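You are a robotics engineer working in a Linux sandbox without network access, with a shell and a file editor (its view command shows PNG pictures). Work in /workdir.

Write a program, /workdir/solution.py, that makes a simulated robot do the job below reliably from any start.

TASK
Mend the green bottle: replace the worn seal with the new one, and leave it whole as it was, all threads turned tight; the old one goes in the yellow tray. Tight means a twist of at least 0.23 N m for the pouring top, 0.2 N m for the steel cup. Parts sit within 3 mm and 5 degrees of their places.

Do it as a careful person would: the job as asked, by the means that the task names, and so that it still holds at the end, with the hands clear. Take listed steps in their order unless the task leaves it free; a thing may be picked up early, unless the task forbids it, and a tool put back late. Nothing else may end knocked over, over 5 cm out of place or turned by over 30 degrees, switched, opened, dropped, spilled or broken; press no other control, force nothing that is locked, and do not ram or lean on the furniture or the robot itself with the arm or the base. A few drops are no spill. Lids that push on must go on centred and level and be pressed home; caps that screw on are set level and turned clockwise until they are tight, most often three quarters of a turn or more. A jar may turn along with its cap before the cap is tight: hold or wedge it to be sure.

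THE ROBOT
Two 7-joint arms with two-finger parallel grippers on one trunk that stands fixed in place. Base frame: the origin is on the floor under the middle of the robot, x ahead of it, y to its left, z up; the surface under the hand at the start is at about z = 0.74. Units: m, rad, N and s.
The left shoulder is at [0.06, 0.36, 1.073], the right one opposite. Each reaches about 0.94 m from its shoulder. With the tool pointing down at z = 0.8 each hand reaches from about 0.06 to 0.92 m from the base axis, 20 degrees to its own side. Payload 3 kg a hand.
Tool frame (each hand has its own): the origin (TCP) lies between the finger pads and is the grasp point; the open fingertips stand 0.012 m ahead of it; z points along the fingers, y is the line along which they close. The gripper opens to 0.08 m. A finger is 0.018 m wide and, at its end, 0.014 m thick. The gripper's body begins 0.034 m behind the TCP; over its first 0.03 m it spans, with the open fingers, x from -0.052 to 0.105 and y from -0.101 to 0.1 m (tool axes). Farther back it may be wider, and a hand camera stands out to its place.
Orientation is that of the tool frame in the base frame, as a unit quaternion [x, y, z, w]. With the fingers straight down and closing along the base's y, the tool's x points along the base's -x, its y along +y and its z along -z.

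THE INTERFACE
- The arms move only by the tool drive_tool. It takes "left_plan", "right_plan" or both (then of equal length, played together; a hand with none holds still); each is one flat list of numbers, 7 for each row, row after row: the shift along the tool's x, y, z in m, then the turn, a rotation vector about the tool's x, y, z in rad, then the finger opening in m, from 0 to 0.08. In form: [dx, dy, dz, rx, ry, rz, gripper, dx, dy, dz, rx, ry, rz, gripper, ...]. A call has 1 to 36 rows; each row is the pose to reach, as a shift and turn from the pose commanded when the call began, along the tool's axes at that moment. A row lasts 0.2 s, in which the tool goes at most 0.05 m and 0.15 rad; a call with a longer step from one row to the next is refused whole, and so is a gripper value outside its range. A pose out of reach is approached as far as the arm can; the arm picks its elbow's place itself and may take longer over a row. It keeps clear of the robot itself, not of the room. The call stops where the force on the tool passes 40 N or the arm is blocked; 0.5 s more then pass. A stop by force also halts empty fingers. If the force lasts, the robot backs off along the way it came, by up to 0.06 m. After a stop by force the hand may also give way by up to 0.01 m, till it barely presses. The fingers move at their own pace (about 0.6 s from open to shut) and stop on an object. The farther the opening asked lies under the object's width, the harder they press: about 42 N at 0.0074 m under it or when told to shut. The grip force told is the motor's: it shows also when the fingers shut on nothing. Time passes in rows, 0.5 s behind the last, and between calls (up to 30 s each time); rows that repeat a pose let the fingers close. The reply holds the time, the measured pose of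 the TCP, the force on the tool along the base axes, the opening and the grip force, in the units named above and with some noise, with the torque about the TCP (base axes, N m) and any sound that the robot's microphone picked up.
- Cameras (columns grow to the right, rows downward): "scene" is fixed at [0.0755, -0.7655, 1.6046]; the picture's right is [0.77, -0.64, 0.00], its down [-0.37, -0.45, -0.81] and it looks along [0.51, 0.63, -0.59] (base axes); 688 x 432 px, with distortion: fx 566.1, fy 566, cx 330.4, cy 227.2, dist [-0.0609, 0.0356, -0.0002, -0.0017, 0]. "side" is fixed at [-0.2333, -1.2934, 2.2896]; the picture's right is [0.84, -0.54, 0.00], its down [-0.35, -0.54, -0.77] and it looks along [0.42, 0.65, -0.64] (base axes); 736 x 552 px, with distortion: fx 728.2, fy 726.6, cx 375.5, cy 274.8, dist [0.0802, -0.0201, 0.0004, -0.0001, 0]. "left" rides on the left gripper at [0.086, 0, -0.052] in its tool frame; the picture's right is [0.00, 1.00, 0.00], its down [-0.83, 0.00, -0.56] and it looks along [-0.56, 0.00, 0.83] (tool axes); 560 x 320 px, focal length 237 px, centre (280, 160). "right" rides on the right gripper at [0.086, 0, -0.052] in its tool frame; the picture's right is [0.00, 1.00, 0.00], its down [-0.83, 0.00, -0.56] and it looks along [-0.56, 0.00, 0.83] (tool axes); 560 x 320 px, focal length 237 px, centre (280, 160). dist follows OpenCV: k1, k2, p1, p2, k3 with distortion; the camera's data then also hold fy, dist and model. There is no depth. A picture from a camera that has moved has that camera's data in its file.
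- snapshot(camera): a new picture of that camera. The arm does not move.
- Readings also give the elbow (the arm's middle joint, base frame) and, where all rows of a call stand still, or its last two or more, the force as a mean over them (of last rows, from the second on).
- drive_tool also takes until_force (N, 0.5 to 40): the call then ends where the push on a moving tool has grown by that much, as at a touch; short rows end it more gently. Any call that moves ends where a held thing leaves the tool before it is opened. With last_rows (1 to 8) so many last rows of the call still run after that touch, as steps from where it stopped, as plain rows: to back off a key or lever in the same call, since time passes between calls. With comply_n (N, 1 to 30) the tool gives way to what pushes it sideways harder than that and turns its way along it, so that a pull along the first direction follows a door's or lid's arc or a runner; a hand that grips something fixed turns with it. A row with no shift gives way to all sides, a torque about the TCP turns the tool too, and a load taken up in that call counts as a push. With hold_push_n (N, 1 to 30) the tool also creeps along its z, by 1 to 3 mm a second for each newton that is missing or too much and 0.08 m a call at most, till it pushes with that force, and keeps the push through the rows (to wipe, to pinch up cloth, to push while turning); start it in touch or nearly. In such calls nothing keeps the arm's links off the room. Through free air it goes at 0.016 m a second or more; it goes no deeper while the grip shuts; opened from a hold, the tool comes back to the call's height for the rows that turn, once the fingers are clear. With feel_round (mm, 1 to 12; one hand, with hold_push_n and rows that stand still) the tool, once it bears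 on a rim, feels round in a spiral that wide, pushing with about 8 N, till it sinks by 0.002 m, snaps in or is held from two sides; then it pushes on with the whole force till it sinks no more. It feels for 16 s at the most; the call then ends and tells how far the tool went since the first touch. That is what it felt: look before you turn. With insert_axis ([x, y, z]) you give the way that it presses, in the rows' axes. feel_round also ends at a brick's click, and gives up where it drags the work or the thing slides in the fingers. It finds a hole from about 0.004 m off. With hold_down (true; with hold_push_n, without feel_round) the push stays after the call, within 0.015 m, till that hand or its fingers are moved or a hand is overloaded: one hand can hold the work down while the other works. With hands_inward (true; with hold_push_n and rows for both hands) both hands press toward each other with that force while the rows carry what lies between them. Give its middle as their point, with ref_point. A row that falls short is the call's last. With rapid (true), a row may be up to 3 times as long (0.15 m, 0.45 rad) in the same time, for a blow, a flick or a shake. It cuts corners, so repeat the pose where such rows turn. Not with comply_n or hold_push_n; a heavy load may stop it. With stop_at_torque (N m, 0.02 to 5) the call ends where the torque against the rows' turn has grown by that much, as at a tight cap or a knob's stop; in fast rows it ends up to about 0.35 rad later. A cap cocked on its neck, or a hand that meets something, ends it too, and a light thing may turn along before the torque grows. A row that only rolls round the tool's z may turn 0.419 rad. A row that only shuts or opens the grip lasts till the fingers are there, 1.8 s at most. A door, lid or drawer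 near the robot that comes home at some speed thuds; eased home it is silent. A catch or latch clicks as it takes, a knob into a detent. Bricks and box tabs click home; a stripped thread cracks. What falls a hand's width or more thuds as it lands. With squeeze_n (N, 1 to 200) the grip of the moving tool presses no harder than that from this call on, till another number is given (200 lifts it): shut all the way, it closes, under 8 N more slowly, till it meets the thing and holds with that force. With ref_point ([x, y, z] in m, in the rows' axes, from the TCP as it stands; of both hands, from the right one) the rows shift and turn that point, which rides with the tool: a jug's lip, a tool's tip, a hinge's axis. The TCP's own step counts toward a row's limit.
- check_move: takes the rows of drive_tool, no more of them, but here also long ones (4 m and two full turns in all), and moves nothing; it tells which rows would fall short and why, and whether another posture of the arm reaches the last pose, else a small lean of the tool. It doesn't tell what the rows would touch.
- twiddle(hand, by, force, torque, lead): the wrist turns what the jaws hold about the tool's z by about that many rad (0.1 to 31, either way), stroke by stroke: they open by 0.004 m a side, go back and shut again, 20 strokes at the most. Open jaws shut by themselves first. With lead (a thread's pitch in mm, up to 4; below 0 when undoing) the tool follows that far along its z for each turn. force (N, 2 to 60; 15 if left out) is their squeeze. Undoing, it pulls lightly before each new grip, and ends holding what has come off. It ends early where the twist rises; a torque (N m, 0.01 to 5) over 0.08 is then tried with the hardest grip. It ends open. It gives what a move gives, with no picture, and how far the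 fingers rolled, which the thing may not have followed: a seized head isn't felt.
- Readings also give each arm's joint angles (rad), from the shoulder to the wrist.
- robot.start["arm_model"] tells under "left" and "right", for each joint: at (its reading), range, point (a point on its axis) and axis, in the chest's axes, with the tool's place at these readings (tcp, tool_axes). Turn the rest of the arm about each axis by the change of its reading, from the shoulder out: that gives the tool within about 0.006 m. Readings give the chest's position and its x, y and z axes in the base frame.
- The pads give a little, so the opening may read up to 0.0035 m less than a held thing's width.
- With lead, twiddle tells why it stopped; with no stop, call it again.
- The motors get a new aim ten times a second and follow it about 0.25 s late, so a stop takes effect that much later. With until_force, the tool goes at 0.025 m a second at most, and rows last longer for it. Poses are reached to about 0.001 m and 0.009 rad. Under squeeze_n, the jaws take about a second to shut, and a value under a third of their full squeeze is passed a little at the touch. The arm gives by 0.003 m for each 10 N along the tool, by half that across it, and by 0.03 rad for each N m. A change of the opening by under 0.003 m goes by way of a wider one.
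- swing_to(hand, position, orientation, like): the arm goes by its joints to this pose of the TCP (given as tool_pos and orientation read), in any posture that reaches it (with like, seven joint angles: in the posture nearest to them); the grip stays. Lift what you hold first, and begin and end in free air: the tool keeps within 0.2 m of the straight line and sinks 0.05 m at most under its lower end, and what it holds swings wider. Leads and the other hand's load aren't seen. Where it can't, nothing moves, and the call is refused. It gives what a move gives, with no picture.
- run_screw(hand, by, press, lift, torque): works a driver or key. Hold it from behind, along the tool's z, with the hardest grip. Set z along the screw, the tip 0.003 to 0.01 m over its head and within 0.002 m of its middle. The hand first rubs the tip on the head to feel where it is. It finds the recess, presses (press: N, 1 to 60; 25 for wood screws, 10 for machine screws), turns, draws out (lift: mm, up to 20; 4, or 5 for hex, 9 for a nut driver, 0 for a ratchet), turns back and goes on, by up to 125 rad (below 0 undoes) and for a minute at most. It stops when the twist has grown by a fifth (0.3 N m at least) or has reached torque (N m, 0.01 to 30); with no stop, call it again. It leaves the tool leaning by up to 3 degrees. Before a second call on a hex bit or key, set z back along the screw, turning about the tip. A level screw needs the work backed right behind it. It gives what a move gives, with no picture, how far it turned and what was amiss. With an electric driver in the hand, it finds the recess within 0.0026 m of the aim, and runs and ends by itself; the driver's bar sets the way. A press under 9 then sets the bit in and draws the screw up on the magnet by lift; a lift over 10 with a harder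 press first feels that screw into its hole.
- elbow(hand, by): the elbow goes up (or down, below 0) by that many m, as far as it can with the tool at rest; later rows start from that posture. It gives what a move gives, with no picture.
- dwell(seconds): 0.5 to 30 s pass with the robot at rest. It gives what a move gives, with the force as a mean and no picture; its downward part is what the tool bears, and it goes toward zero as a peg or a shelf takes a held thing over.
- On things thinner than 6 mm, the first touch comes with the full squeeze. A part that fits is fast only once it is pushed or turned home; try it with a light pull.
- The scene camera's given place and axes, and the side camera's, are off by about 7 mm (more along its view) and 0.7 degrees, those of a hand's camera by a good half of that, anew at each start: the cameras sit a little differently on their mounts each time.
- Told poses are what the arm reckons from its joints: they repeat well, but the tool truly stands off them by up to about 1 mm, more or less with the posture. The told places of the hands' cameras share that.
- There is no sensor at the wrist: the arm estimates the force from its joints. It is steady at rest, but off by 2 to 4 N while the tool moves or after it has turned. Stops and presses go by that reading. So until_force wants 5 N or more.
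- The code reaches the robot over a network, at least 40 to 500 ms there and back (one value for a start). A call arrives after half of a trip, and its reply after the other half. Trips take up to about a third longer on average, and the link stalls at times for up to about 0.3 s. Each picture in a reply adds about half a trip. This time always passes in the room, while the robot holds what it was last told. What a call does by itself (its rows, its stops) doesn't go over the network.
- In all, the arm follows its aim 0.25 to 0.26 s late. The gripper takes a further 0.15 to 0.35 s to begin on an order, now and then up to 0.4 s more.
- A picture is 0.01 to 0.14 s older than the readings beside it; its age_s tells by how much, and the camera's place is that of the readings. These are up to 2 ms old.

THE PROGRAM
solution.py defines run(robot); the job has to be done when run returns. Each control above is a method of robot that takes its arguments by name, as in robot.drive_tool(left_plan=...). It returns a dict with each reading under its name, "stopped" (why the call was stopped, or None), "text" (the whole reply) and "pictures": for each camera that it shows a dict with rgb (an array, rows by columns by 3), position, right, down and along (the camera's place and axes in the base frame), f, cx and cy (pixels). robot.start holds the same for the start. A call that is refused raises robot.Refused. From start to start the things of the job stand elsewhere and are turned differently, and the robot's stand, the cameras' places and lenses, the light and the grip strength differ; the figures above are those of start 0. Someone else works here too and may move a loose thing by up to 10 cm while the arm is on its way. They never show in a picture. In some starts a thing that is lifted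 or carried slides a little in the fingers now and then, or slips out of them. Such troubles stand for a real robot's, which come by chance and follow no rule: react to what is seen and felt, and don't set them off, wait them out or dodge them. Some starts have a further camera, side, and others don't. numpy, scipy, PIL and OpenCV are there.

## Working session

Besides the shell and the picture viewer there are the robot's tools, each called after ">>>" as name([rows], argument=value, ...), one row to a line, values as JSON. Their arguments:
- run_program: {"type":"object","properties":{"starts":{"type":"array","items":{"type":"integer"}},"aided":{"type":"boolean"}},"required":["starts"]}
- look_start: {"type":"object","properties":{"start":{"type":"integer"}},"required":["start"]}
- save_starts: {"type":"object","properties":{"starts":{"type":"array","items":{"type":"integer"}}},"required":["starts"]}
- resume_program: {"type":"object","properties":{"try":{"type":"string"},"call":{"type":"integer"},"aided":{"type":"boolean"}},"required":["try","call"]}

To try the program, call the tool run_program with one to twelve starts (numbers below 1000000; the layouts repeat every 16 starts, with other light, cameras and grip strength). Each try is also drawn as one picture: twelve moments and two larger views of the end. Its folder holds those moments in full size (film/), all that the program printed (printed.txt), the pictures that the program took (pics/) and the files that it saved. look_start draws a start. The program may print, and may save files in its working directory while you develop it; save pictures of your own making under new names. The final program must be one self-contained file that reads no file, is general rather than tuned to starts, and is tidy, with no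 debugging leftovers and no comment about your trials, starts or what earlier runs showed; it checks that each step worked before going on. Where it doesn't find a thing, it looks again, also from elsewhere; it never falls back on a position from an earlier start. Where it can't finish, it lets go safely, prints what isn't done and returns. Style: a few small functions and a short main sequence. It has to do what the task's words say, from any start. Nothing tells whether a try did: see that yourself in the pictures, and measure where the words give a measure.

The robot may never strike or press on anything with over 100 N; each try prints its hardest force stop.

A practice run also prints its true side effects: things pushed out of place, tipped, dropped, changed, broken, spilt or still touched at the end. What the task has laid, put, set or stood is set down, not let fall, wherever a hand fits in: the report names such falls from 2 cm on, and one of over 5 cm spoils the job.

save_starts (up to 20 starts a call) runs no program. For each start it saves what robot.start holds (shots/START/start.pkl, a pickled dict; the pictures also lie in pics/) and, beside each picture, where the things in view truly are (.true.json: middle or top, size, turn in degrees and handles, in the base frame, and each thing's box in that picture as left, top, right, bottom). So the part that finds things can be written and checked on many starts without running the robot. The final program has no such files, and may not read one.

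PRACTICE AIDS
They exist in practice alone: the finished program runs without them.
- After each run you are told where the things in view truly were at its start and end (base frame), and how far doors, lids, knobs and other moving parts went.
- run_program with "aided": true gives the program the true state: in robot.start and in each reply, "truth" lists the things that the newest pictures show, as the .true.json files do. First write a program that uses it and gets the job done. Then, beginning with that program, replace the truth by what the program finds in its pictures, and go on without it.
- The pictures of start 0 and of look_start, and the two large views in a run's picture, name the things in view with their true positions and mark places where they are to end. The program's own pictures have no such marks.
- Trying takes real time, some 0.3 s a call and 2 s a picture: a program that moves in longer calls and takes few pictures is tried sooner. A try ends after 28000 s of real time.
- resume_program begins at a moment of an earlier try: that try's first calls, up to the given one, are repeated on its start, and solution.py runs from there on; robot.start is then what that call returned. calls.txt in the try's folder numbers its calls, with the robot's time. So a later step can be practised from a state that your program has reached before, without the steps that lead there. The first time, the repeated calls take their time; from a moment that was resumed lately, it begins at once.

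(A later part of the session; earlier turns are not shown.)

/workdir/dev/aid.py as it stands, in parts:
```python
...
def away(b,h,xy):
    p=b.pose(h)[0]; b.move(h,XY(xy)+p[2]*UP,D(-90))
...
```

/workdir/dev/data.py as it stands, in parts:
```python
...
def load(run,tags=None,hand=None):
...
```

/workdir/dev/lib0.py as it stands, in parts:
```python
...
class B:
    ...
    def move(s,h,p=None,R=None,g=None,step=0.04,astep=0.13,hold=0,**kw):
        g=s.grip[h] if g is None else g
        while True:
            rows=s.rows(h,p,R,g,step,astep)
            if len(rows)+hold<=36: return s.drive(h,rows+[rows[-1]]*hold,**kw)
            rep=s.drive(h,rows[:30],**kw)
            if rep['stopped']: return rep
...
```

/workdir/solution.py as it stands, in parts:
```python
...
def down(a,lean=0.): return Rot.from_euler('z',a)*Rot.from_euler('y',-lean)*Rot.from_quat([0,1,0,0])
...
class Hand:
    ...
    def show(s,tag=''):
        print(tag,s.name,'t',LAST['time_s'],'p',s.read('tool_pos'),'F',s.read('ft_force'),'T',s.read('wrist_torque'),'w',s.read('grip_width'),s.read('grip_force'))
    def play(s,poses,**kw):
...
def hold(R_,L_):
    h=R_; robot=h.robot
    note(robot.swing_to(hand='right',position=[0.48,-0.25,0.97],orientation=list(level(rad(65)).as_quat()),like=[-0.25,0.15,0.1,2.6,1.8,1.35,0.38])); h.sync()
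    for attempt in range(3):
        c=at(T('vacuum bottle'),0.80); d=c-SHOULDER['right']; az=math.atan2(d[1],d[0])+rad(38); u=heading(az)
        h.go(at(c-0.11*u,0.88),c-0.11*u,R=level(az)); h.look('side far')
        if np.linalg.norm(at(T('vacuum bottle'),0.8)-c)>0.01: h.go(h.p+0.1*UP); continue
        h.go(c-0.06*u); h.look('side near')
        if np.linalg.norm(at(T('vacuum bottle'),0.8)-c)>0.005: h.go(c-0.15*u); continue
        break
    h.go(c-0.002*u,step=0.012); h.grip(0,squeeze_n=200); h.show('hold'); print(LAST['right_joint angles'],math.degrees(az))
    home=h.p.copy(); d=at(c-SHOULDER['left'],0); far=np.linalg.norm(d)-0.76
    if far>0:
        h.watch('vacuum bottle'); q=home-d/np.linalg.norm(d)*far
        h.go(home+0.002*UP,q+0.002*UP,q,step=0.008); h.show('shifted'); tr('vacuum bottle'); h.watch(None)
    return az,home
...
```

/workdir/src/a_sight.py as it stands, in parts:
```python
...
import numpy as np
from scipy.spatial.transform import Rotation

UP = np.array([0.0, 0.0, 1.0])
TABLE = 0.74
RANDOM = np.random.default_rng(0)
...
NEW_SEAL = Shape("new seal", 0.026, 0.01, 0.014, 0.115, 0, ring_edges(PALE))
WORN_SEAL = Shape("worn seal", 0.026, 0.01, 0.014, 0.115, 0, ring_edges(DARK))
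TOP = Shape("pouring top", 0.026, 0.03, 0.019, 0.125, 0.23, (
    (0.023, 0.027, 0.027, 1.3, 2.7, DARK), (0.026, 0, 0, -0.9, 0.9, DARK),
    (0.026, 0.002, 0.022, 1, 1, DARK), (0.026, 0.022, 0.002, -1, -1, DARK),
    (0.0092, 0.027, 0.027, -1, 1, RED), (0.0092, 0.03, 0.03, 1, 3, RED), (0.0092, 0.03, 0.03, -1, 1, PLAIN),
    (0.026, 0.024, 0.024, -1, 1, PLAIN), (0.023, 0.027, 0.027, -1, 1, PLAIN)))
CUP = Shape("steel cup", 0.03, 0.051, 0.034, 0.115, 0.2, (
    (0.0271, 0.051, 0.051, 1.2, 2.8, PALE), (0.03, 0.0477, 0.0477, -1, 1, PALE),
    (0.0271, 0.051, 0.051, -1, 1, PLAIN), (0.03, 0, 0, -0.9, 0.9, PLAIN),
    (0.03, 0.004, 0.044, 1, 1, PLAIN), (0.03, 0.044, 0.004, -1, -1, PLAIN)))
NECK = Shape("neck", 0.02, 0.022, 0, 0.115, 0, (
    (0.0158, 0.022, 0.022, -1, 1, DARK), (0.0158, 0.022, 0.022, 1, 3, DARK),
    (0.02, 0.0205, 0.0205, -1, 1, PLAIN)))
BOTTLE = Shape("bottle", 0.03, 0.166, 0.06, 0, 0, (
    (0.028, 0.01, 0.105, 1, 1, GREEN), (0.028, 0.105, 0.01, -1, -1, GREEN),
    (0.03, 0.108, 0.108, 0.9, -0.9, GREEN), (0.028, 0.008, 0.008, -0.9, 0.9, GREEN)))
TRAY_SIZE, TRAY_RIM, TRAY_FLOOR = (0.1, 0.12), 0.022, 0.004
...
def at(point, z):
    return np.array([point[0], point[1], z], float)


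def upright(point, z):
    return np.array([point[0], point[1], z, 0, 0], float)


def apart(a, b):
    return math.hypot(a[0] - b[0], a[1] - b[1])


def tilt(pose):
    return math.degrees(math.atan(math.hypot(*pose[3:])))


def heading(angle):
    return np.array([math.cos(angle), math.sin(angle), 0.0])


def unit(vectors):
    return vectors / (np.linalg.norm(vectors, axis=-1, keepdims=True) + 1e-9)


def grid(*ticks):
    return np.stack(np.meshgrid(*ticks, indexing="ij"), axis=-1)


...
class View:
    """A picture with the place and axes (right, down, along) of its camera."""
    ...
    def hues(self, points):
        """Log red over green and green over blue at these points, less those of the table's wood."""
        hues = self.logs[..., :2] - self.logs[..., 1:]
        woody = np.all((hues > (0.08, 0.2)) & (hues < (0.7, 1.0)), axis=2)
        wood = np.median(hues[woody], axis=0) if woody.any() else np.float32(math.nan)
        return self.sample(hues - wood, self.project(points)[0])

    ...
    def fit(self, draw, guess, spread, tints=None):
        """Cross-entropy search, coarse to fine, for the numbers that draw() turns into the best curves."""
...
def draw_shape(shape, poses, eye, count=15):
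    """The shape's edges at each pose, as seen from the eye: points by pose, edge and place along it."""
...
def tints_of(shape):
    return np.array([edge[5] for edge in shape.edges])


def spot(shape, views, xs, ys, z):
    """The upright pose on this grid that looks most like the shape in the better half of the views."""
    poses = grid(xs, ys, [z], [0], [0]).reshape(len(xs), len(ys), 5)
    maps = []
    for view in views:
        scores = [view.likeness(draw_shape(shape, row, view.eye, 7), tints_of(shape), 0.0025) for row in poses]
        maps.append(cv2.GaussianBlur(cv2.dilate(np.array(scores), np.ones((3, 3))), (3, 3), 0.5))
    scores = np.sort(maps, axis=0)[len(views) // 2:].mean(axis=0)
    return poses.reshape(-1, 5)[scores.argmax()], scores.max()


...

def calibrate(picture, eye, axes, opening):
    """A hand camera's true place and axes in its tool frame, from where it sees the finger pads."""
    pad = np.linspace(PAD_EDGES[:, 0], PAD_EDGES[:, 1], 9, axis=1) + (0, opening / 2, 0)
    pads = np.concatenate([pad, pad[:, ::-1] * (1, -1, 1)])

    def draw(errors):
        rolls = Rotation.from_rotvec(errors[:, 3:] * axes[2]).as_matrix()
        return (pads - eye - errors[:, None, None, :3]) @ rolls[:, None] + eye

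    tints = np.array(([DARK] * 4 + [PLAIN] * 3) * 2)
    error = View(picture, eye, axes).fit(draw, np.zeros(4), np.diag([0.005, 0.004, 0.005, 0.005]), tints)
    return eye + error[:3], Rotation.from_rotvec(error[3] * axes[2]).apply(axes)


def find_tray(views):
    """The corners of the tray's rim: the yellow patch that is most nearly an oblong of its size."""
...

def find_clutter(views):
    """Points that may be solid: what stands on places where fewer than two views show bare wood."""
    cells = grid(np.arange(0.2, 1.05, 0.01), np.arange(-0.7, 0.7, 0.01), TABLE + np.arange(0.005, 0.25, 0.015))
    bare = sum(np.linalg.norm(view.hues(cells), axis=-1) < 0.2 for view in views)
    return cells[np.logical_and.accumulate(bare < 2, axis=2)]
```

View /tmp/z.png

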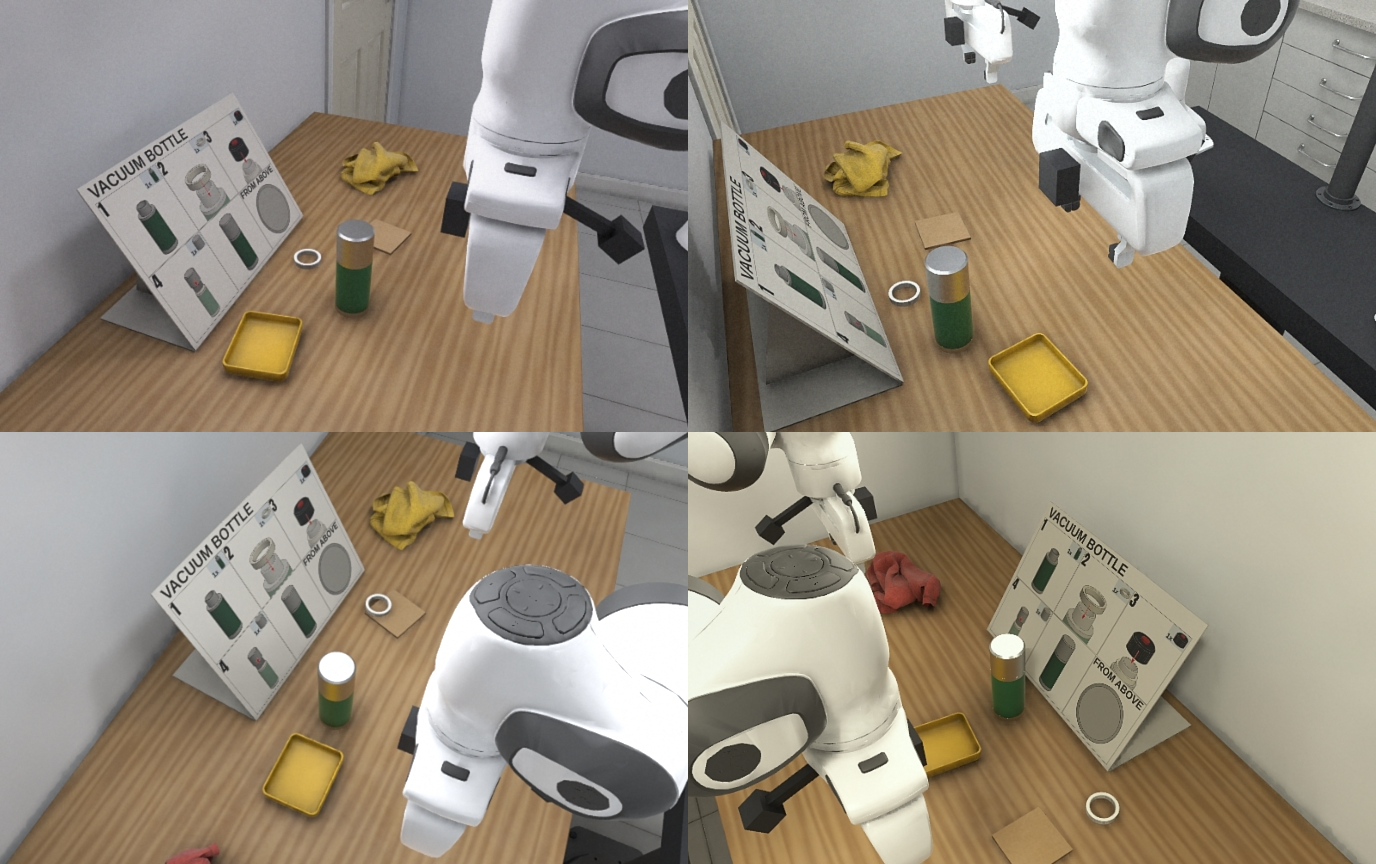

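```bash
cd /workdir && python - <<'E'
s=open('src/a_sight.py').read()
s=s.replace("from scipy.spatial.transform import Rotation\n","from scipy.ndimage import binary_erosion\nfrom scipy.spatial.distance import cdist\nfrom scipy.spatial.transform import Rotation\n")
a=s.index("def spot("); b=s.index("def calibrate(")
s=s[:a]+'''def spot(shape, views, xs, ys, z, taken=()):
    """The upright pose on this grid, away from taken places, that looks most like the shape; its score."""
    poses = grid(xs, ys, [z], [0], [0]).reshape(len(xs), len(ys), 5)
    maps = []
    for view in views:
        scores = [view.likeness(draw_shape(shape, row, view.eye, 7), tints_of(shape), 0.0025) for row in poses]
        maps.append(cv2.GaussianBlur(cv2.dilate(np.array(scores), np.ones((3, 3))), (3, 3), 0.5))
    scores = np.sort(maps, axis=0)[-2:].mean(axis=0)
    for place in taken:
        scores[np.linalg.norm(poses[..., :2] - place[:2], axis=-1) < 0.04] = -1
    return poses.reshape(-1, 5)[scores.argmax()], scores.max()


def measure(shape, view, guess, spread):
    """The pose near the guess that fits the view best, and how like the shape it looks there."""
    pose = view.fit(lambda poses: draw_shape(shape, poses, view.eye), guess, np.diag(spread), tints_of(shape))
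    return pose, view.likeness(draw_shape(shape, pose[None], view.eye), tints_of(shape), 0.0015)[0]


'''+s[b:]
s=s.replace('''    """A hand camera's true place and axes in its tool frame, from where it sees the finger pads."""''','''    """How far a hand camera sits off its told mount (x, y, z, roll), from where it sees the finger pads."""''')
s=s.replace("""    error = View(picture, eye, axes).fit(draw, np.zeros(4), np.diag([0.005, 0.004, 0.005, 0.005]), tints)
    return eye + error[:3], Rotation.from_rotvec(error[3] * axes[2]).apply(axes)
""","""    return View(picture, eye, axes).fit(draw, np.zeros(4), np.diag([0.005, 0.004, 0.005, 0.005]), tints)
""")
a=s.index("def find_clutter(")
s=s[:a]+'''def map_table(views):
    """Places with bare wood all round them, and points on whatever else stands on the table.

    What no two views show as wood is taken to be solid, rising from its near edge like a heap or an easel.
    """
    cells = grid(np.arange(0.3, 1.05, 0.01), np.arange(-0.7, 0.7, 0.01), TABLE + np.arange(0.005, 0.25, 0.015))
    strangeness = np.array([np.linalg.norm(view.hues(cells), axis=-1) for view in views])
    bare = (strangeness < 0.2).sum(axis=0) >= 2
    solid = ~bare & ((strangeness >= 0.2).sum(axis=0) >= 2)
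    for layer in range(1, solid.shape[2]):
        solid[..., layer] &= solid[..., layer - 1] & np.pad(solid[:-1, :, layer - 1], ((1, 0), (0, 0)))
    return cells[:, :, 0][binary_erosion(bare[..., 0], iterations=6)], cells[solid & ~binary_erosion(solid)]
'''
open('src/a_sight.py','w').write(s)
E
cat > src/b_arms.py <<'E'


# ---------------------------------------------------------------- the arms

OPEN, TRAVEL_HEIGHT, LOOKOUT_HEIGHT = 0.08, TABLE + 0.22, TABLE + 0.34
CAMERA_EYE = np.array([0.0863, 0, -0.0522])
CAMERA_AXES = np.array([[0, 1, 0], [-0.8271, 0, -0.5621], [-0.5621, 0, 0.8271]])

# Balls (x, y, z, radius) that fill a finger, from the middle of its pad, and the rest of the hand.
FINGER = np.array([(0, 8, 4, 8), (0, 9, -8, 10), (0, 12, -22, 13)]) / 1000
BODY = np.array([(0, y, -67, 33) for y in range(-70, 71, 35)] + [(0, y, -52, 19) for y in range(-84, 85, 28)]
                + [(-34, 0, -68, 22), (55, 0, -75, 15), (86, 0, -56, 24), (0, 0, -130, 62), (0, 0, -200, 55)]) / 1000


class Mishap(Exception):
    """A step went wrong; it can be tried again."""


def aim_at(point, yaw=0.0, lean=0.0):
    """An aim is (x, y, z, lean, roll, yaw); its angles are 0 with the fingers down, closing along y."""
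    return np.array([*point[:3], lean, 0, yaw], float)


def turn_of(aim):
    return Rotation.from_euler("yxz", [math.pi - aim[3], aim[4], aim[5]])


def shifted(aim, shift):
    return aim + np.pad(shift, (0, 3))


def backed(aim, distance):
    return shifted(aim, turn_of(aim).apply([0, 0, -distance]))


def raised(aim):
    return shifted(aim, max(TRAVEL_HEIGHT - aim[2], 0) * UP)


def balls(points, radius):
    points = np.reshape(points, (-1, 3))
    return np.column_stack([points, np.full(len(points), radius)])


def gap_between(these, those):
    return (cdist(these[:, :3], those[:, :3]) - these[:, 3:] - those[:, 3]).min()


class Hand:
    """One arm with its gripper and camera. Both hands share the robot's latest readings."""

    def __init__(self, robot, readings, name, side):
        self.robot, self.readings, self.name, self.side = robot, readings, name, side
        self.shoulder = np.array([0.06, 0.36 * side, 1.073])
        self.eye, self.axes = CAMERA_EYE, CAMERA_AXES
        self.opening, self.load, self.yaw = OPEN, None, 0.0

    def call(self, control, **arguments):
        """Use one of the robot's controls; returns why it was stopped, if it was."""
        try:
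            self.readings.update(getattr(self.robot, control)(**arguments))
        except self.robot.Refused as refusal:
            raise Mishap(f"{control} was refused: {refusal}") from refusal
        return self.readings["stopped"]

    def read(self, key):
        return np.array(self.readings[f"{self.name}_{key}"])

    def aim(self):
        """Where the hand is; its yaw is counted on from the last one, through half turns too."""
        pitch, roll, yaw = Rotation.from_quat(self.read("orientation")).as_euler("yxz")
        self.yaw += math.remainder(yaw - self.yaw, math.tau)
        return np.array([*self.read("tool_pos"), math.remainder(math.pi - pitch, math.tau), roll, self.yaw])

    def go(self, *aims, step=0.045, turn=0.13, **options):
        """Move straight from aim to aim; tells whether a stop that was asked for ended the move."""
        rows = [self.aim()]
        for aim in aims:
            change = aim - rows[-1]
            count = math.ceil(max(np.linalg.norm(change[:3]) / step, np.linalg.norm(change[3:]) / turn, 1))
            rows.extend(np.linspace(rows[-1], aim, count + 1)[1:])
        for first in range(1, len(rows), 24):
            here = self.aim()
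            into_tool = turn_of(here).inv()
            plan = [float(number) for row in rows[first:first + 24] for number in (
                *into_tool.apply(row[:3] - here[:3]), *(into_tool * turn_of(row)).as_rotvec(), self.opening)]
            stopped = self.call("drive_tool", **{f"{self.name}_plan": plan}, **options)
            if stopped and options.keys() & {"until_force", "stop_at_torque", "feel_round"}:
                return True
            if stopped:
                raise Mishap(f"the {self.name} hand was stopped: {stopped}")
        return False

    def travel(self, aim):
        """Go up, over the things on the table, and down to the aim."""
        self.go(raised(self.aim()), raised(aim), aim)

    def park(self):
        self.travel(aim_at((0.42, 0.5 * self.side, LOOKOUT_HEIGHT)))

    def swing(self, aim, posture):
        stopped = self.call("swing_to", hand=self.name, position=aim[:3].tolist(),
                            orientation=turn_of(aim).as_quat().tolist(), like=list(posture))
        self.yaw = aim[5]
        if stopped:
            raise Mishap(f"the {self.name} arm was stopped: {stopped}")

    def open(self, opening=OPEN):
        self.opening, self.load = opening, None
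        self.go(self.aim(), squeeze_n=200)

    def grip(self, shape, squeeze):
        """Shut the fingers; tells whether they met something as wide as the shape."""
        self.opening = 0.0
        self.go(self.aim(), squeeze_n=squeeze)
        return self.holds(shape)

    def holds(self, shape):
        return -0.005 < self.read("grip_width") - 2 * shape.radius < 0.003

    def shoot(self):
        self.call("dwell", seconds=0.5)
        self.call("snapshot", camera=self.name)
        return self.readings["pictures"][self.name], self.aim()

    def view(self, picture, aim):
        return View(picture, aim[:3] + turn_of(aim).apply(self.eye), turn_of(aim).apply(self.axes))

    def look(self):
        return self.view(*self.shoot())

    def look_round(self, aside):
        """Views of the table from a row of places over it; they also serve to calibrate the camera."""
        self.open()
        shots = []
        for x, lean in ((0.38, 0.0), (0.5, -0.15), (0.66, -0.3)):
            self.travel(aim_at((x, aside * self.side, LOOKOUT_HEIGHT), lean=lean))
            shots.append(self.shoot())
        self.park()
        error = np.median([calibrate(picture, CAMERA_EYE, CAMERA_AXES, OPEN) for picture, _ in shots], axis=0)
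        self.eye = CAMERA_EYE + error[:3]
        self.axes = Rotation.from_rotvec(error[3] * CAMERA_AXES[2]).apply(CAMERA_AXES)
        return [self.view(*shot) for shot in shots]

    def see_load(self):
        """The pose of the part in the fingers, which may have slid or swung between them."""
        view, here = self.look(), self.aim()
        x, y = heading(here[5])[:2], heading(here[5] + math.pi / 2)[:2]
        spread = np.array([[*0.002 * x, 0, 0, 0], [*0.0004 * y, 0, 0, 0], [0, 0, 0.005, 0, 0],
                           [0, 0, 0, *0.1 * x], [0, 0, 0, *0.02 * y]])
        guess = upright(here, here[2] - self.load.grip - 0.002)
        return view.fit(lambda poses: draw_shape(self.load, poses, view.eye), guess, spread)

    def bearing(self, point):
        return math.atan2(point[1] - self.shoulder[1], point[0] - self.shoulder[0])

    def wrist(self, aim):
        along = turn_of(aim).apply(UP)
        flange = aim[:3] - 0.207 * along
        return flange + 0.088 * unit(np.cross(np.cross(along, self.shoulder - flange), along))

    def reaches(self, aim):
        return 0.22 < np.linalg.norm(self.wrist(aim) - self.shoulder) < 0.703

    def bulk(self, aim, opening):
        """Balls that fill the fingers, the hand and the forearm at this aim."""
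        finger = FINGER + (0, opening / 2, 0, 0)
        hand = np.vstack([finger, finger * (1, -1, 1, 1), BODY])
        hand[:, :3] = turn_of(aim).apply(hand[:, :3]) + aim[:3]
        wrist = self.wrist(aim)
        return np.vstack([hand, balls(wrist + np.outer(np.arange(0, 0.25, 0.05), unit(self.shoulder - wrist)), 0.06)])

    def clearance(self, aims, opening, obstacles):
        """The least gap to the obstacles at these aims; none where out of reach or too near the table."""
        if not all(self.reaches(aim) for aim in aims):
            return 0
        bulks = np.array([self.bulk(aim, opening) for aim in aims])
        body = bulks[:, 2 * len(FINGER):]
        return gap_between(np.vstack(bulks), obstacles) if (body[..., 2] - body[..., 3]).min() > TABLE + 0.004 else 0
E
cat > src/c_job.py <<'E'


# ---------------------------------------------------------------- the bench

THREAD, RISE = 2 * math.tau, 0.006      # a cap's whole thread: its angle and its height
STROKE = math.radians(110)
SQUEEZE = 25
LEAST_GAP = 0.002
HOLD_LEAN = math.radians(-85)
SIDE_AIM = aim_at((0.45, -0.3, TABLE + 0.27), math.radians(245), HOLD_LEAN)
SIDE_POSTURE = (-0.25, 0.15, 0.1, 2.6, 1.8, 1.35, 0.38)


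class Bench:
    """The two hands and what is known of the things on the table."""

    def __init__(self, robot):
        readings = dict(robot.start)
        self.worker, self.holder = Hand(robot, readings, "left", 1), Hand(robot, readings, "right", -1)
        self.upright_posture = self.holder.read("joint angles").tolist()
        self.loose = {BOTTLE: None, NEW_SEAL: None}             # poses; None till a thing is found
        self.fitted = {WORN_SEAL: 0, TOP: THREAD, CUP: THREAD}  # on the bottle, and how far screwed on
        self.tray = self.room = self.clutter = self.home = None
        self.decoys = []                                        # places where a thing only seemed to be
        self.mishaps = 0

    def known(self, but=None):
        return {shape: pose for shape, pose in self.loose.items() if pose is not None and shape is not but}

    def obstacles(self, hand, but, near):
        """Balls on all that the hand has to keep clear of round this place."""
        other = self.holder if hand is self.worker else self.worker
        rim = np.linspace(self.tray, np.roll(self.tray, 1, axis=0), 20) - 0.003 * UP
        found = [balls(self.clutter, 0.003), balls(rim, 0.003), other.bulk(other.aim(), OPEN)]
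        found = np.vstack(found + [bulk_of(shape, pose) for shape, pose in self.known(but).items()])
        return found[np.linalg.norm(found[:, :2] - near[:2], axis=1) < 0.45]

    def outermost(self):
        """The cap that is on the outside of the bottle, or its neck."""
        return next((cap for cap in (CUP, TOP) if cap in self.fitted), NECK)

    def work_yaw(self):
        """The worker's yaw at the bottle, with its camera on the side away from the holder."""
        return self.holder.aim()[5] - math.tau


def bulk_of(shape, pose):
    wall = [at(pose, pose[2] + height) + (shape.radius - 0.004) * heading(angle)
            for height in np.arange(shape.height - 0.004, 0, -0.01) for angle in np.arange(0, math.tau, 0.35)]
    return balls(wall, 0.004)


def survey(bench, both=True):
    """Look over the table for the tray and all things that are missing; with both hands, map it too."""
    aside = (0.2, 0.2, 0.32, 0.1)[bench.mishaps % 4]
    if both:
        withdraw_holder(bench)
    views = bench.worker.look_round(aside) + (bench.holder.look_round(aside) if both else [])
    for shape in [shape for shape, pose in bench.loose.items() if pose is None]:
        pose, score = spot(shape, views, np.arange(0.3, 1.0, 0.005), np.arange(-0.65, 0.65, 0.005), TABLE,
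                           [*bench.known().values(), *bench.decoys])
        bench.loose[shape] = pose if score > 0.42 else None
    tray = find_tray(views)
    bench.tray = bench.tray if tray is None else tray
    if bench.tray is None or bench.loose[BOTTLE] is None:
        raise Mishap("the tray or the bottle isn't seen")
    if both:
        bench.room, clutter = map_table(views)
        for place, radius in [(pose, 0.045) for pose in bench.known().values()] + [(bench.tray.mean(axis=0), 0.09)]:
            clutter = clutter[np.linalg.norm(clutter[:, :2] - place[:2], axis=1) > radius]
        bench.clutter = clutter


def find(bench, shape):
    """The pose of a loose thing; a missing one is looked for with the free hand first, then with both."""
    for both in (False, True):
        if bench.loose[shape] is None:
            survey(bench, both)
    if bench.loose[shape] is None:
        raise Mishap(f"the {shape.name} isn't seen")
    return bench.loose[shape]


def recheck(bench, hand, shape):
    """A close look at a loose thing; a mishap if it isn't where it was thought to be."""
    view, before, span = hand.look(), bench.loose[shape], np.arange(-0.12, 0.12, 0.003)
    guess, _ = spot(shape, [view], before[0] + span, before[1] + span, before[2], bench.known(shape).values())
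    spread = (0.004, 0.004, 0, 0, 0) if shape is BOTTLE else (0.004, 0.004, 0.003, 0.08, 0.08)
    pose, likeness = measure(shape, view, guess, spread)
    if likeness < 0.45:
        bench.loose[shape] = None
        bench.decoys = bench.decoys[-2:] + [before]
        raise Mishap(f"the {shape.name} isn't where it was")
    if pose[2] < TABLE + 0.003:
        pose[2] = TABLE
    bench.loose[shape] = pose
    if apart(pose, before) > 0.012:
        raise Mishap(f"the {shape.name} lies {apart(pose, before):.3f} m from where it was")
    return pose


# ---------------------------------------------------------------- holding the bottle

def side_aim(bottle, azimuth):
    return aim_at(at(bottle, TABLE + BOTTLE.grip) - 0.002 * heading(azimuth), azimuth + math.pi, HOLD_LEAN)


def choose_azimuth(bench, bottle):
    """The direction from which the holder gets at the bottle best."""
    holder, obstacles, options = bench.holder, bench.obstacles(bench.holder, BOTTLE, bottle), []
    for change in np.radians(np.arange(-24, 25, 6)):
        azimuth = holder.bearing(bottle) + math.radians(38) + change
        path = [shifted(side_aim(bottle, azimuth), -back * heading(azimuth)) for back in np.arange(0, 0.12, 0.022)]
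        gap = holder.clearance(path, OPEN, obstacles)
        if gap > LEAST_GAP:
            options.append((0.01 / gap + 2 * abs(change) + 0.2 * bench.mishaps * RANDOM.random(), azimuth))
    if not options:
        raise Mishap("there is no room to take hold of the bottle")
    return min(options)[1]


def hold_bottle(bench):
    """Grip the bottle from the side, and bring it within the worker's reach."""
    holder = bench.holder
    if holder.load is BOTTLE:
        return
    bench.worker.park()
    azimuth = choose_azimuth(bench, find(bench, BOTTLE))
    if holder.aim()[3] > -1:
        holder.travel(aim_at(SIDE_AIM))
        holder.swing(SIDE_AIM, SIDE_POSTURE)
    holder.open()
    holder.travel(shifted(side_aim(bench.loose[BOTTLE], azimuth), -0.11 * heading(azimuth)))
    for back in (0.06, 0):
        bottle = recheck(bench, holder, BOTTLE)
        holder.go(shifted(side_aim(bottle, azimuth), -back * heading(azimuth)), step=0.012)
    if not holder.grip(BOTTLE, 200):
        raise Mishap("the bottle isn't in the hand")
    holder.load = BOTTLE
    bench.home = bottle if bench.home is None else bench.home
    make_room(bench)


def slide_bottle(bench, place):
    holder, shift = bench.holder, at(place - bench.loose[BOTTLE][:len(place)], 0)
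    if np.linalg.norm(shift) > 0.003:
        start, bench.loose[BOTTLE] = holder.aim(), upright(place, TABLE)
        holder.go(shifted(start, 0.002 * UP), shifted(start, shift + 0.002 * UP), shifted(start, shift), step=0.008)


def slide_is_clear(bench, shift):
    holder, bottle = bench.holder, bench.loose[BOTTLE]
    obstacles, shares = bench.obstacles(holder, BOTTLE, bottle), (0.33, 0.67, 1)
    swept = np.vstack([bulk_of(BOTTLE, bottle[:3] + share * shift) for share in shares])
    path = [shifted(holder.aim(), share * shift) for share in shares]
    return min(gap_between(swept, obstacles), holder.clearance(path, OPEN, obstacles)) > LEAST_GAP


def make_room(bench, crowded=None):
    """Slide the held bottle as little as will do: into the worker's reach, and away from a crowded part."""
    bottle, span = bench.loose[BOTTLE], np.linspace(-0.14, 0.14, 29)
    for shift in sorted(grid(span, span, [0]).reshape(-1, 3), key=np.linalg.norm):
        place = bottle[:3] + shift
        suits = apart(place, bench.worker.shoulder) < 0.765 and (crowded is None or apart(place, crowded) > 0.15)
        if suits and (np.linalg.norm(shift) < 0.001 or slide_is_clear(bench, shift)):
            return slide_bottle(bench, place)
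    raise Mishap("there is no room to move the bottle")


def release_bottle(bench):
    """Open the holder if it is down at the bottle, and take it back and up."""
    holder = bench.holder
    here = holder.aim()
    if here[3] < -1 and here[2] < TRAVEL_HEIGHT - 0.01:
        bottle, ahead = bench.loose[BOTTLE], heading(here[5] - math.pi)
        back = 0 if bottle is None else np.clip(0.07 - (bottle[:3] - here[:3]) @ ahead, 0, 0.08)
        holder.open()
        holder.go(shifted(here, -back * ahead), step=0.015)
        holder.go(raised(holder.aim()))


def withdraw_holder(bench):
    """Take the holder out of the way, with its fingers pointing down."""
    release_bottle(bench)
    if bench.holder.aim()[3] < -1:
        bench.holder.travel(SIDE_AIM)
        bench.holder.swing(aim_at(SIDE_AIM), bench.upright_posture)
    bench.holder.park()


# ---------------------------------------------------------------- picking and putting

def opening_for(part):
    return 2 * part.radius + 0.012


def grip_aim(part, pose, yaw, lean):
    """The aim that has the tips of the pads round a part, clear of what it lies on."""
    tips = at(pose, pose[2] + part.grip - 0.007 + 0.008 * abs(math.sin(lean)))
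    return backed(aim_at(tips, yaw, lean), 0.007)


def best_grip(bench, hand, part, pose, level=0.0):
    """The cost and aim of the roomiest way to have the hand round a part, leaning as near to level as can be."""
    obstacles, best = bench.obstacles(hand, part, pose), (math.inf, None)
    for swing in np.radians(np.arange(-100, 191, 15)):
        yaw = hand.bearing(pose) - hand.side * swing
        cost = 0.15 * abs(swing - 0.8) + 3 * abs(heading(yaw + math.pi / 2)[:2] @ pose[3:])
        cost += 0.15 * min(bench.mishaps, 3) * RANDOM.random()
        for lean in np.radians([0, 10, -10, 18, -18, 26, -26]):
            aim = grip_aim(part, pose, yaw, level + lean)
            if cost + 2.5 * abs(lean) < best[0]:
                gap = hand.clearance([aim, backed(aim, 0.035), backed(aim, 0.07)], opening_for(part), obstacles)
                if gap > LEAST_GAP and cost + 2.5 * abs(lean) + 0.01 / gap < best[0]:
                    best = cost + 2.5 * abs(lean) + 0.01 / gap, aim
    return best


def choose_grip(bench, part):
    """The hand and aim to pick a loose part with; the holder, then the bottle, make way if they must."""
    pose = find(bench, part)
    if bench.holder.load is BOTTLE:
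        cost, aim = best_grip(bench, bench.worker, part, pose)
        if cost < 2.5:
            return bench.worker, aim
    for crowded in (False, True):
        if crowded:
            hold_bottle(bench)
            make_room(bench, pose)
        withdraw_holder(bench)
        bench.worker.park()
        options = [(*best_grip(bench, hand, part, pose), hand) for hand in (bench.worker, bench.holder)]
        cost, aim, hand = min(options, key=lambda option: option[0])
        if cost < 3 or (aim is not None and (crowded or apart(pose, bench.loose[BOTTLE]) > 0.14)):
            return hand, aim
    raise Mishap(f"there is no room to pick up the {part.name}")


def pick(bench, part):
    """Lift a loose part from the table; returns the hand that has it."""
    hand, aim = choose_grip(bench, part)
    hand.open(opening_for(part))
    hand.travel(backed(aim, 0.07))
    aim = grip_aim(part, recheck(bench, hand, part), aim[5], aim[3])
    hand.go(backed(aim, 0.03))
    aim = grip_aim(part, recheck(bench, hand, part), aim[5], aim[3])
    hand.go(backed(aim, 0.025), aim, step=0.003, until_force=8)
    if np.linalg.norm((hand.aim() - aim)[:3]) > 0.006:
        raise Mishap(f"the fingers didn't get round the {part.name}")
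    if not hand.grip(part, SQUEEZE):
        raise Mishap(f"the {part.name} isn't in the hand")
    hand.load = part
    del bench.loose[part]
    hand.go(backed(hand.aim(), 0.04), step=0.015)
    return hand


def lower(hand, pose, place, clear):
    """Centre the load, now at this pose, over a place and let it down; returns the aim that would have it there."""
    end = shifted(hand.aim(), place[:3] - pose[:3])
    hand.go(shifted(end, clear * UP), step=0.005)
    hand.go(shifted(end, clear * UP), shifted(end, -0.003 * UP), step=0.002, until_force=7)
    if not hand.holds(hand.load):
        raise Mishap(f"the {hand.load.name} left the fingers")
    return end


def put_down(bench, hand, place, aim):
    part = hand.load
    hand.travel(shifted(aim, 0.03 * UP))
    end = lower(hand, hand.see_load(), place, 0.009)
    if hand.aim()[2] > end[2] + 0.012:
        raise Mishap(f"the {part.name} didn't reach the table")
    hand.open(opening_for(part))
    bench.loose[part] = place
    hand.go(backed(hand.aim(), 0.07), step=0.02)
    recheck(bench, hand, part)


def put_aside(bench, hand):
    """Set the load on a free place at the worker's side of the bottle."""
    bottle, level = bench.loose[BOTTLE], hand.aim()[3]
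    wish = (0.44, max(bottle[1] + 0.17, 0.12))
    shunned = [(bottle, 0.17), (bench.tray.mean(axis=0), 0.15)] + [(pose, 0.11) for pose in bench.known().values()]
    for place in sorted(bench.room, key=lambda place: apart(place, wish)):
        place = upright(place, TABLE)
        free = place[0] > 0.39 and place[1] > bottle[1] + 0.08 and all(apart(place, p) > r for p, r in shunned)
        if free and all(each.reaches(aim_at(place)) for each in (hand, bench.worker)):
            _, aim = best_grip(bench, hand, hand.load, place, level)
            if aim is not None and abs(aim[3] - level) < 0.01:
                return put_down(bench, hand, place, aim)
    raise Mishap(f"there is no room to put down the {hand.load.name}")


# ---------------------------------------------------------------- working on the bottle

def sight_bottle(bench):
    """Look down on the held bottle and note its axis; tells whether what should be outermost sits in place."""
    worker, shape, axis = bench.worker, bench.outermost(), bench.loose[BOTTLE]
    guess = upright(axis, TABLE + shape.seat)
    worker.open()
    worker.travel(aim_at(at(axis, guess[2] + shape.height + 0.045), bench.work_yaw()))
    pose, likeness = measure(shape, worker.look(), guess, (0.003, 0.003, 0 if shape is NECK else 0.002, 0, 0))
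    if likeness < (0.22 if shape is CUP else 0.55) or apart(pose, axis) > 0.008:
        return False
    bench.loose[BOTTLE] = upright(pose, TABLE)
    return abs(pose[2] - guess[2]) < 0.003


def regrip(bench, part, yaw, squeeze):
    """Grip a part on the bottle anew at this yaw; if it isn't there, it counts as missing."""
    worker = bench.worker
    height = TABLE + part.seat + part.grip
    if part.tight:
        height += RISE * np.clip(1 - bench.fitted[part] / THREAD, 0, 1)
    if worker.opening == 0:
        worker.open(opening_for(part))
    above = at(bench.loose[BOTTLE], max(worker.aim()[2], height))
    worker.go(aim_at(above, worker.aim()[5]), aim_at(above, yaw), turn=0.39)
    if above[2] > height + 0.003:
        worker.open(opening_for(part))
        worker.go(aim_at(at(above, height), yaw), step=0.006)
    if not worker.grip(part, squeeze):
        del bench.fitted[part]
        bench.loose[part] = None
        raise Mishap(f"the {part.name} isn't on the bottle")


def screw(bench, cap, angle, **options):
    """Turn the gripped cap clockwise by the angle, following its thread; tells whether it was stopped."""
    start = bench.worker.aim()
    stopped = bench.worker.go(start - angle * np.array([0, 0, RISE / THREAD, 0, 0, 1]), **options)
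    bench.fitted[cap] += start[5] - bench.worker.aim()[5]
    return stopped


def take_off(bench, part):
    """Unscrew a part as far as need be and lift it off; a light pull tells whether it is free."""
    hold_bottle(bench)
    sight_bottle(bench)
    worker, yaw = bench.worker, bench.work_yaw()
    for _ in range(14 if part.tight else 3):
        if part.tight:
            regrip(bench, part, yaw - STROKE / 2, 200)
            screw(bench, part, -STROKE, turn=0.39)
        else:
            regrip(bench, part, yaw, SQUEEZE)
        if bench.fitted[part] <= 0 and not worker.go(shifted(worker.aim(), 0.04 * UP), step=0.003, until_force=12):
            worker.load = part
            del bench.fitted[part]
            return worker
    raise Mishap(f"the {part.name} doesn't come off")


def seat(bench, part):
    """Carry the part in the worker's hand to the bottle and let it down on its seat, or on its thread."""
    worker, below = bench.worker, bench.outermost()
    rim = TABLE + below.seat + below.height
    place = at(bench.loose[BOTTLE], TABLE + part.seat + (RISE if part.tight else 0))
    worker.travel(aim_at(at(place, rim + 0.018 + part.grip), bench.work_yaw() + (STROKE / 2 if part.tight else 0)))
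    pose = worker.see_load()
    if tilt(pose) > 3.5:
        raise Mishap(f"the {part.name} hangs askew in the fingers")
    end = lower(worker, pose, place, rim + 0.005 - place[2])
    if worker.aim()[2] > end[2] + 0.0025:
        worker.go(worker.aim(), worker.aim(), hold_push_n=8, feel_round=3)
    if abs(worker.aim()[2] - end[2]) > 0.0035 or not worker.holds(part):
        raise Mishap(f"the {part.name} doesn't go down on its seat")
    worker.load, bench.fitted[part] = None, 0


def felt_twist(bench):
    """The clockwise twist between the two hands, with the offsets of their readings still in it."""
    bench.worker.call("dwell", seconds=0.5)
    return (bench.worker.read("wrist_torque")[2] - bench.holder.read("wrist_torque")[2]) / 2


def test_twist(bench, cap, squeeze):
    """The twist that the cap bears when turned on a little. The fingers slip before its thread is strained."""
    regrip(bench, cap, bench.work_yaw() + 0.15, squeeze)
    screw(bench, cap, 0.3, turn=0.08)
    loaded = felt_twist(bench)
    bench.worker.open(opening_for(cap))
    return loaded - felt_twist(bench)


def tighten(bench, cap):
    """Screw a seated cap down till two tests in a row find it well over tight."""
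    squeeze = 22
    for _ in range(14):
        midway = STROKE / 2 < bench.fitted[cap] < THREAD - 1.2 * STROKE
        stopped = screw(bench, cap, STROKE, turn=0.39 if midway else 0.13, stop_at_torque=0.45)
        if stopped or bench.fitted[cap] > THREAD:
            twists = []
            while len(twists) < 2 and all(twist > 1.35 * cap.tight for twist in twists):
                twists.append(test_twist(bench, cap, squeeze))
            if min(twists) > 1.35 * cap.tight:
                return min(twists)
            squeeze += 3 * (bench.fitted[cap] > THREAD)
        regrip(bench, cap, bench.work_yaw() + STROKE / 2, squeeze)
    raise Mishap(f"the {cap.name} doesn't get tight")


# ---------------------------------------------------------------- the steps

def take(bench, part):
    return take_off(bench, part) if part in bench.fitted else pick(bench, part)


def lay_aside(bench, part):
    put_aside(bench, take(bench, part))


def tray_aim(bench, part):
    """The middle of the tray's floor and the worker's aim for it; the holder makes way if it must."""
    place = upright(bench.tray.mean(axis=0), TABLE + TRAY_FLOOR)
    cost, aim = best_grip(bench, bench.worker, part, place)
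    if cost > 4:
        withdraw_holder(bench)
        cost, aim = best_grip(bench, bench.worker, part, place)
    if aim is None:
        raise Mishap("there is no room for the hand at the tray")
    return place, aim


def in_tray(bench, part):
    return part in bench.loose and apart(find(bench, part), bench.tray.mean(axis=0)) < 0.035


def discard(bench, part):
    if in_tray(bench, part):
        return
    if take(bench, part) is not bench.worker:
        raise Mishap(f"the {part.name} has to change hands")
    _, aim = tray_aim(bench, part)
    bench.worker.travel(raised(aim))
    tray = find_tray([bench.worker.look()])
    if tray is None:
        put_aside(bench, bench.worker)
        survey(bench)
        raise Mishap("the tray wasn't seen from above")
    bench.tray = tray
    put_down(bench, bench.worker, *tray_aim(bench, part))
    if not in_tray(bench, part):
        raise Mishap(f"the {part.name} isn't in the tray")


def put_on(bench, part):
    if part in bench.fitted:
        lay_aside(bench, part)
    find(bench, part)
    hold_bottle(bench)
    if not sight_bottle(bench):
        raise Mishap(f"the {bench.outermost().name} isn't seen in its place")
    if pick(bench, part) is not bench.worker or bench.holder.load is None or abs(bench.worker.aim()[3]) > 0.05:
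        raise Mishap(f"the {part.name} has to be laid ready first")
    seat(bench, part)
    if part.tight:
        print(f"The {part.name} bears a twist of {tighten(bench, part):.2f} N m.")
    bench.worker.open(opening_for(part))
    if not sight_bottle(bench):
        raise Mishap(f"the {part.name} isn't seen in its place")


def stand_clear(bench):
    """Bring the bottle back to where it stood and take the hands away."""
    bench.worker.park()
    if bench.holder.load is BOTTLE and slide_is_clear(bench, at(bench.home - bench.loose[BOTTLE], 0)):
        slide_bottle(bench, bench.home)
    release_bottle(bench)


def free_hands(bench):
    """After a mishap: set down what is still held, and note what has gone from the fingers."""
    if bench.holder.load is None or not bench.holder.holds(BOTTLE):
        release_bottle(bench)
    for hand in (bench.worker, bench.holder):
        part = hand.load
        if part is not BOTTLE and part and hand.holds(part):
            hand.go(raised(hand.aim()), step=0.01)
            put_aside(bench, hand)
        elif part is not BOTTLE:
            if part and bench.holder.load is BOTTLE and apart(hand.aim(), bench.loose[BOTTLE]) < 0.02:
                bench.fitted[part] = 0
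            elif part:
                bench.loose[part] = None
            hand.open(max(hand.opening, min(hand.read("grip_width") + 0.012, OPEN)))
            hand.go(raised(hand.aim()), step=0.02)


def persist(bench, step, *parts):
    """Do a step, starting it afresh after each mishap; tells whether it got done."""
    for bench.mishaps in range(10):
        try:
            if bench.mishaps:
                free_hands(bench)
            step(bench, *parts)
            return True
        except Mishap as mishap:
            print(f"Trying again: {mishap}.")
    return False


STEPS = (
    ("find the things", survey),
    ("lay the new seal ready", lay_aside, NEW_SEAL),
    ("take off the steel cup", lay_aside, CUP),
    ("take off the pouring top", lay_aside, TOP),
    ("put the worn seal in the tray", discard, WORN_SEAL),
    ("fit the new seal", put_on, NEW_SEAL),
    ("screw on the pouring top", put_on, TOP),
    ("screw on the steel cup", put_on, CUP),
)


def run(robot):
    bench = Bench(robot)
    for number, (_, *step) in enumerate(STEPS):
        if not persist(bench, *step):
            print("Not done:", "; ".join(name for name, *_ in STEPS[number:]))
            persist(bench, free_hands)
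            break
    else:
        print("The bottle is mended.")
    persist(bench, stand_clear)
E
cat > dev/hooks.py <<'E'


# ================================================================ dev logging (not in the final program)
import json, sys, time, functools
np.set_printoptions(precision=4, suppress=True, linewidth=170)
_TR, _META, _ST = {}, [], {}
_TN = {"bottle": "vacuum bottle", "neck": "vacuum bottle"}
_HALF = {"new seal": 0.005, "worn seal": 0.005, "pouring top": 0.015, "steel cup": 0.0255, "bottle": 0.0685, "neck": 0.0685 - 0.115}
def _t(): return "%6.1f" % _ST["bench"].worker.readings["time_s"]
def _true(shape):
    t = _TR.get(_TN.get(shape.name, shape.name))
    return None if not t or not t.get("centre") else (np.array(t["centre"]) - _HALF[shape.name] * UP, t.get("tilt"), t.get("yaw"))
def _err(shape, pose):
    t = _true(shape)
    return "" if t is None else "err %s tilt %.1f/%s" % (((pose[:3] - t[0]) * 1e3).round(1), tilt(pose), t[1])
_call = Hand.call
def call(self, control, **a):
    s = _call(self, control, **a); b = _ST["bench"]; r = self.readings
    loads = [_TN.get(h.load.name, h.load.name) for h in (b.worker, b.holder) if h.load]
    for th in r.pop("truth", None) or []:
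        n, p = th["name"], th.get("centre")
        if n in _TR and p and _TR[n].get("centre") and n not in loads and np.linalg.norm(np.array(p) - _TR[n]["centre"]) > 0.005:
            print(_t(), "      ** moved", n, _TR[n]["centre"], "->", p, "tilt", th.get("tilt"))
        _TR[n] = th
    if self.load and _true(self.load) is not None:
        t = _true(self.load); here = self.aim(); rel = turn_of(here).inv().apply(t[0] - here[:3]); old = _ST.get(self.name)
        if old is None or old[2] is not self.load or np.linalg.norm(rel - old[0]) > 0.002 or abs(t[1] - old[1]) > 1:
            print(_t(), "      ++ in hand", self.load.name, (rel * 1e3).round(1), "tilt", t[1], "at", here[:3]); _ST[self.name] = rel, t[1], self.load
    extra = [l[:230] for l in r["text"].split("\n") if l and not l.startswith(("time_s", "left", "right", "chest"))] if control != "snapshot" else []
    if extra: print(_t(), "      >>", self.name, extra, "F", self.read("ft_force"), "p", self.read("tool_pos"))
    if control == "snapshot":
        f = sys._getframe(); names = []
        while f: names.append(f.f_code.co_name); f = f.f_back
        _META.append(dict(tag="/".join(n for n in names[1:12] if n not in ("shoot", "look", "w", "persist", "run", "_run"))[:60], hand=self.name, t=r["time_s"], p=list(self.read("tool_pos")), q=list(self.read("orientation")), w=float(self.read("grip_width")), truth={k: {x: v.get(x) for x in ("centre", "yaw", "tilt")} for k, v in _TR.items()}))
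        json.dump(_META, open("meta.json", "w"))
    return s
Hand.call = call
def _wrap(name, show, owner=None):
    f = getattr(owner, name) if owner else globals()[name]
    def w(*a, **k):
        out = f(*a, **k); msg = show(out, *a)
        if msg: print(_t(), "   ", name, msg, flush=True)
        return out
    setattr(owner, name, w) if owner else globals().__setitem__(name, w)
_deg = lambda aim: None if aim is None else (np.degrees(aim[[3, 5]]).round(0).tolist())
_wrap("measure", lambda o, sh, *a: "%s %s like %.2f %s" % (sh.name, o[0][:3], o[1], _err(sh, o[0])))
_wrap("spot", lambda o, sh, v, *a: len(v) > 1 and "%s %s score %.2f %s" % (sh.name, o[0][:2], o[1], _err(sh, o[0])))
_wrap("find_tray", lambda o, v: "%s true %s" % (None if o is None else o.mean(0)[:2], (_TR.get("scrap tray") or {}).get("top")))
_wrap("see_load", lambda o, h: "%s hang %.1f tilt %.1f %s" % (h.load.name, (h.aim()[2] - o[2]) * 1e3, tilt(o), _err(h.load, o)), Hand)
_wrap("grip", lambda o, h, sh, sq: (not o or sys._getframe(2).f_code.co_name != "regrip") and "%s %s %s w %.4f f %.1f" % (h.name, sh.name, o, h.read("grip_width"), h.read("grip_force")), Hand)
_wrap("best_grip", lambda o, b, h, p, pose, *a: "%s %s %s cost %.2f lean,yaw %s" % (h.name, p.name, pose[:2], o[0], _deg(o[1])))
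_wrap("choose_azimuth", lambda o, b, p: "%.0f (bearing %.0f)" % (math.degrees(o), math.degrees(b.holder.bearing(p))))
_wrap("slide_bottle", lambda o, b, p: "%s" % p[:2])
def _lowered(o, h, pose, place, clear):
    t, bt = _true(h.load), _true(BOTTLE)
    return "%s off %s F %s" % (h.load.name, ((h.aim() - o)[:3] * 1e3).round(1), h.read("ft_force")) + ("" if t is None else " true %s tilt %s to bottle %s" % (t[0], t[1], ((t[0] - bt[0])[:2] * 1e3).round(1)))
_wrap("lower", _lowered)
def _state(b, cap):
    t, bt = _true(cap), _true(BOTTLE)
    return "wound %.0f Tz %.2f %.2f F %s" % (math.degrees(b.fitted[cap]), b.worker.read("wrist_torque")[2], b.holder.read("wrist_torque")[2], b.worker.read("ft_force")) + ("" if t is None else " true z %.4f yaw %s tilt %s bottle z %.4f yaw %s" % (t[0][2], t[2], t[1], bt[0][2], bt[2]))
_wrap("screw", lambda o, b, cap, ang: "%s %s" % (o, _state(b, cap)))
_wrap("test_twist", lambda o, b, cap, sq: "%.2f at %s" % (o, sq))
_persist = persist
def persist(bench, step, *parts):
    _ST["bench"] = bench; print(_t(), "STEP", step.__name__, [p.name for p in parts], "cpu %.0f" % time.process_time(), flush=True)
    return _persist(bench, step, *parts)
E
cat > build.sh <<'E'
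#!/bin/sh
cd /workdir && cat src/a_sight.py src/b_arms.py src/c_job.py > dev/full.py
if [ "$1" = dev ]; then cat dev/full.py dev/hooks.py $2 > solution.py; else cp dev/full.py solution.py; fi
python -m pyflakes dev/full.py 2>/dev/null; python -c "import ast;ast.parse(open('/workdir/solution.py').read())"; wc -l dev/full.py
E
chmod +x build.sh && ./build.sh dev
```

```text
938 dev/full.py
```

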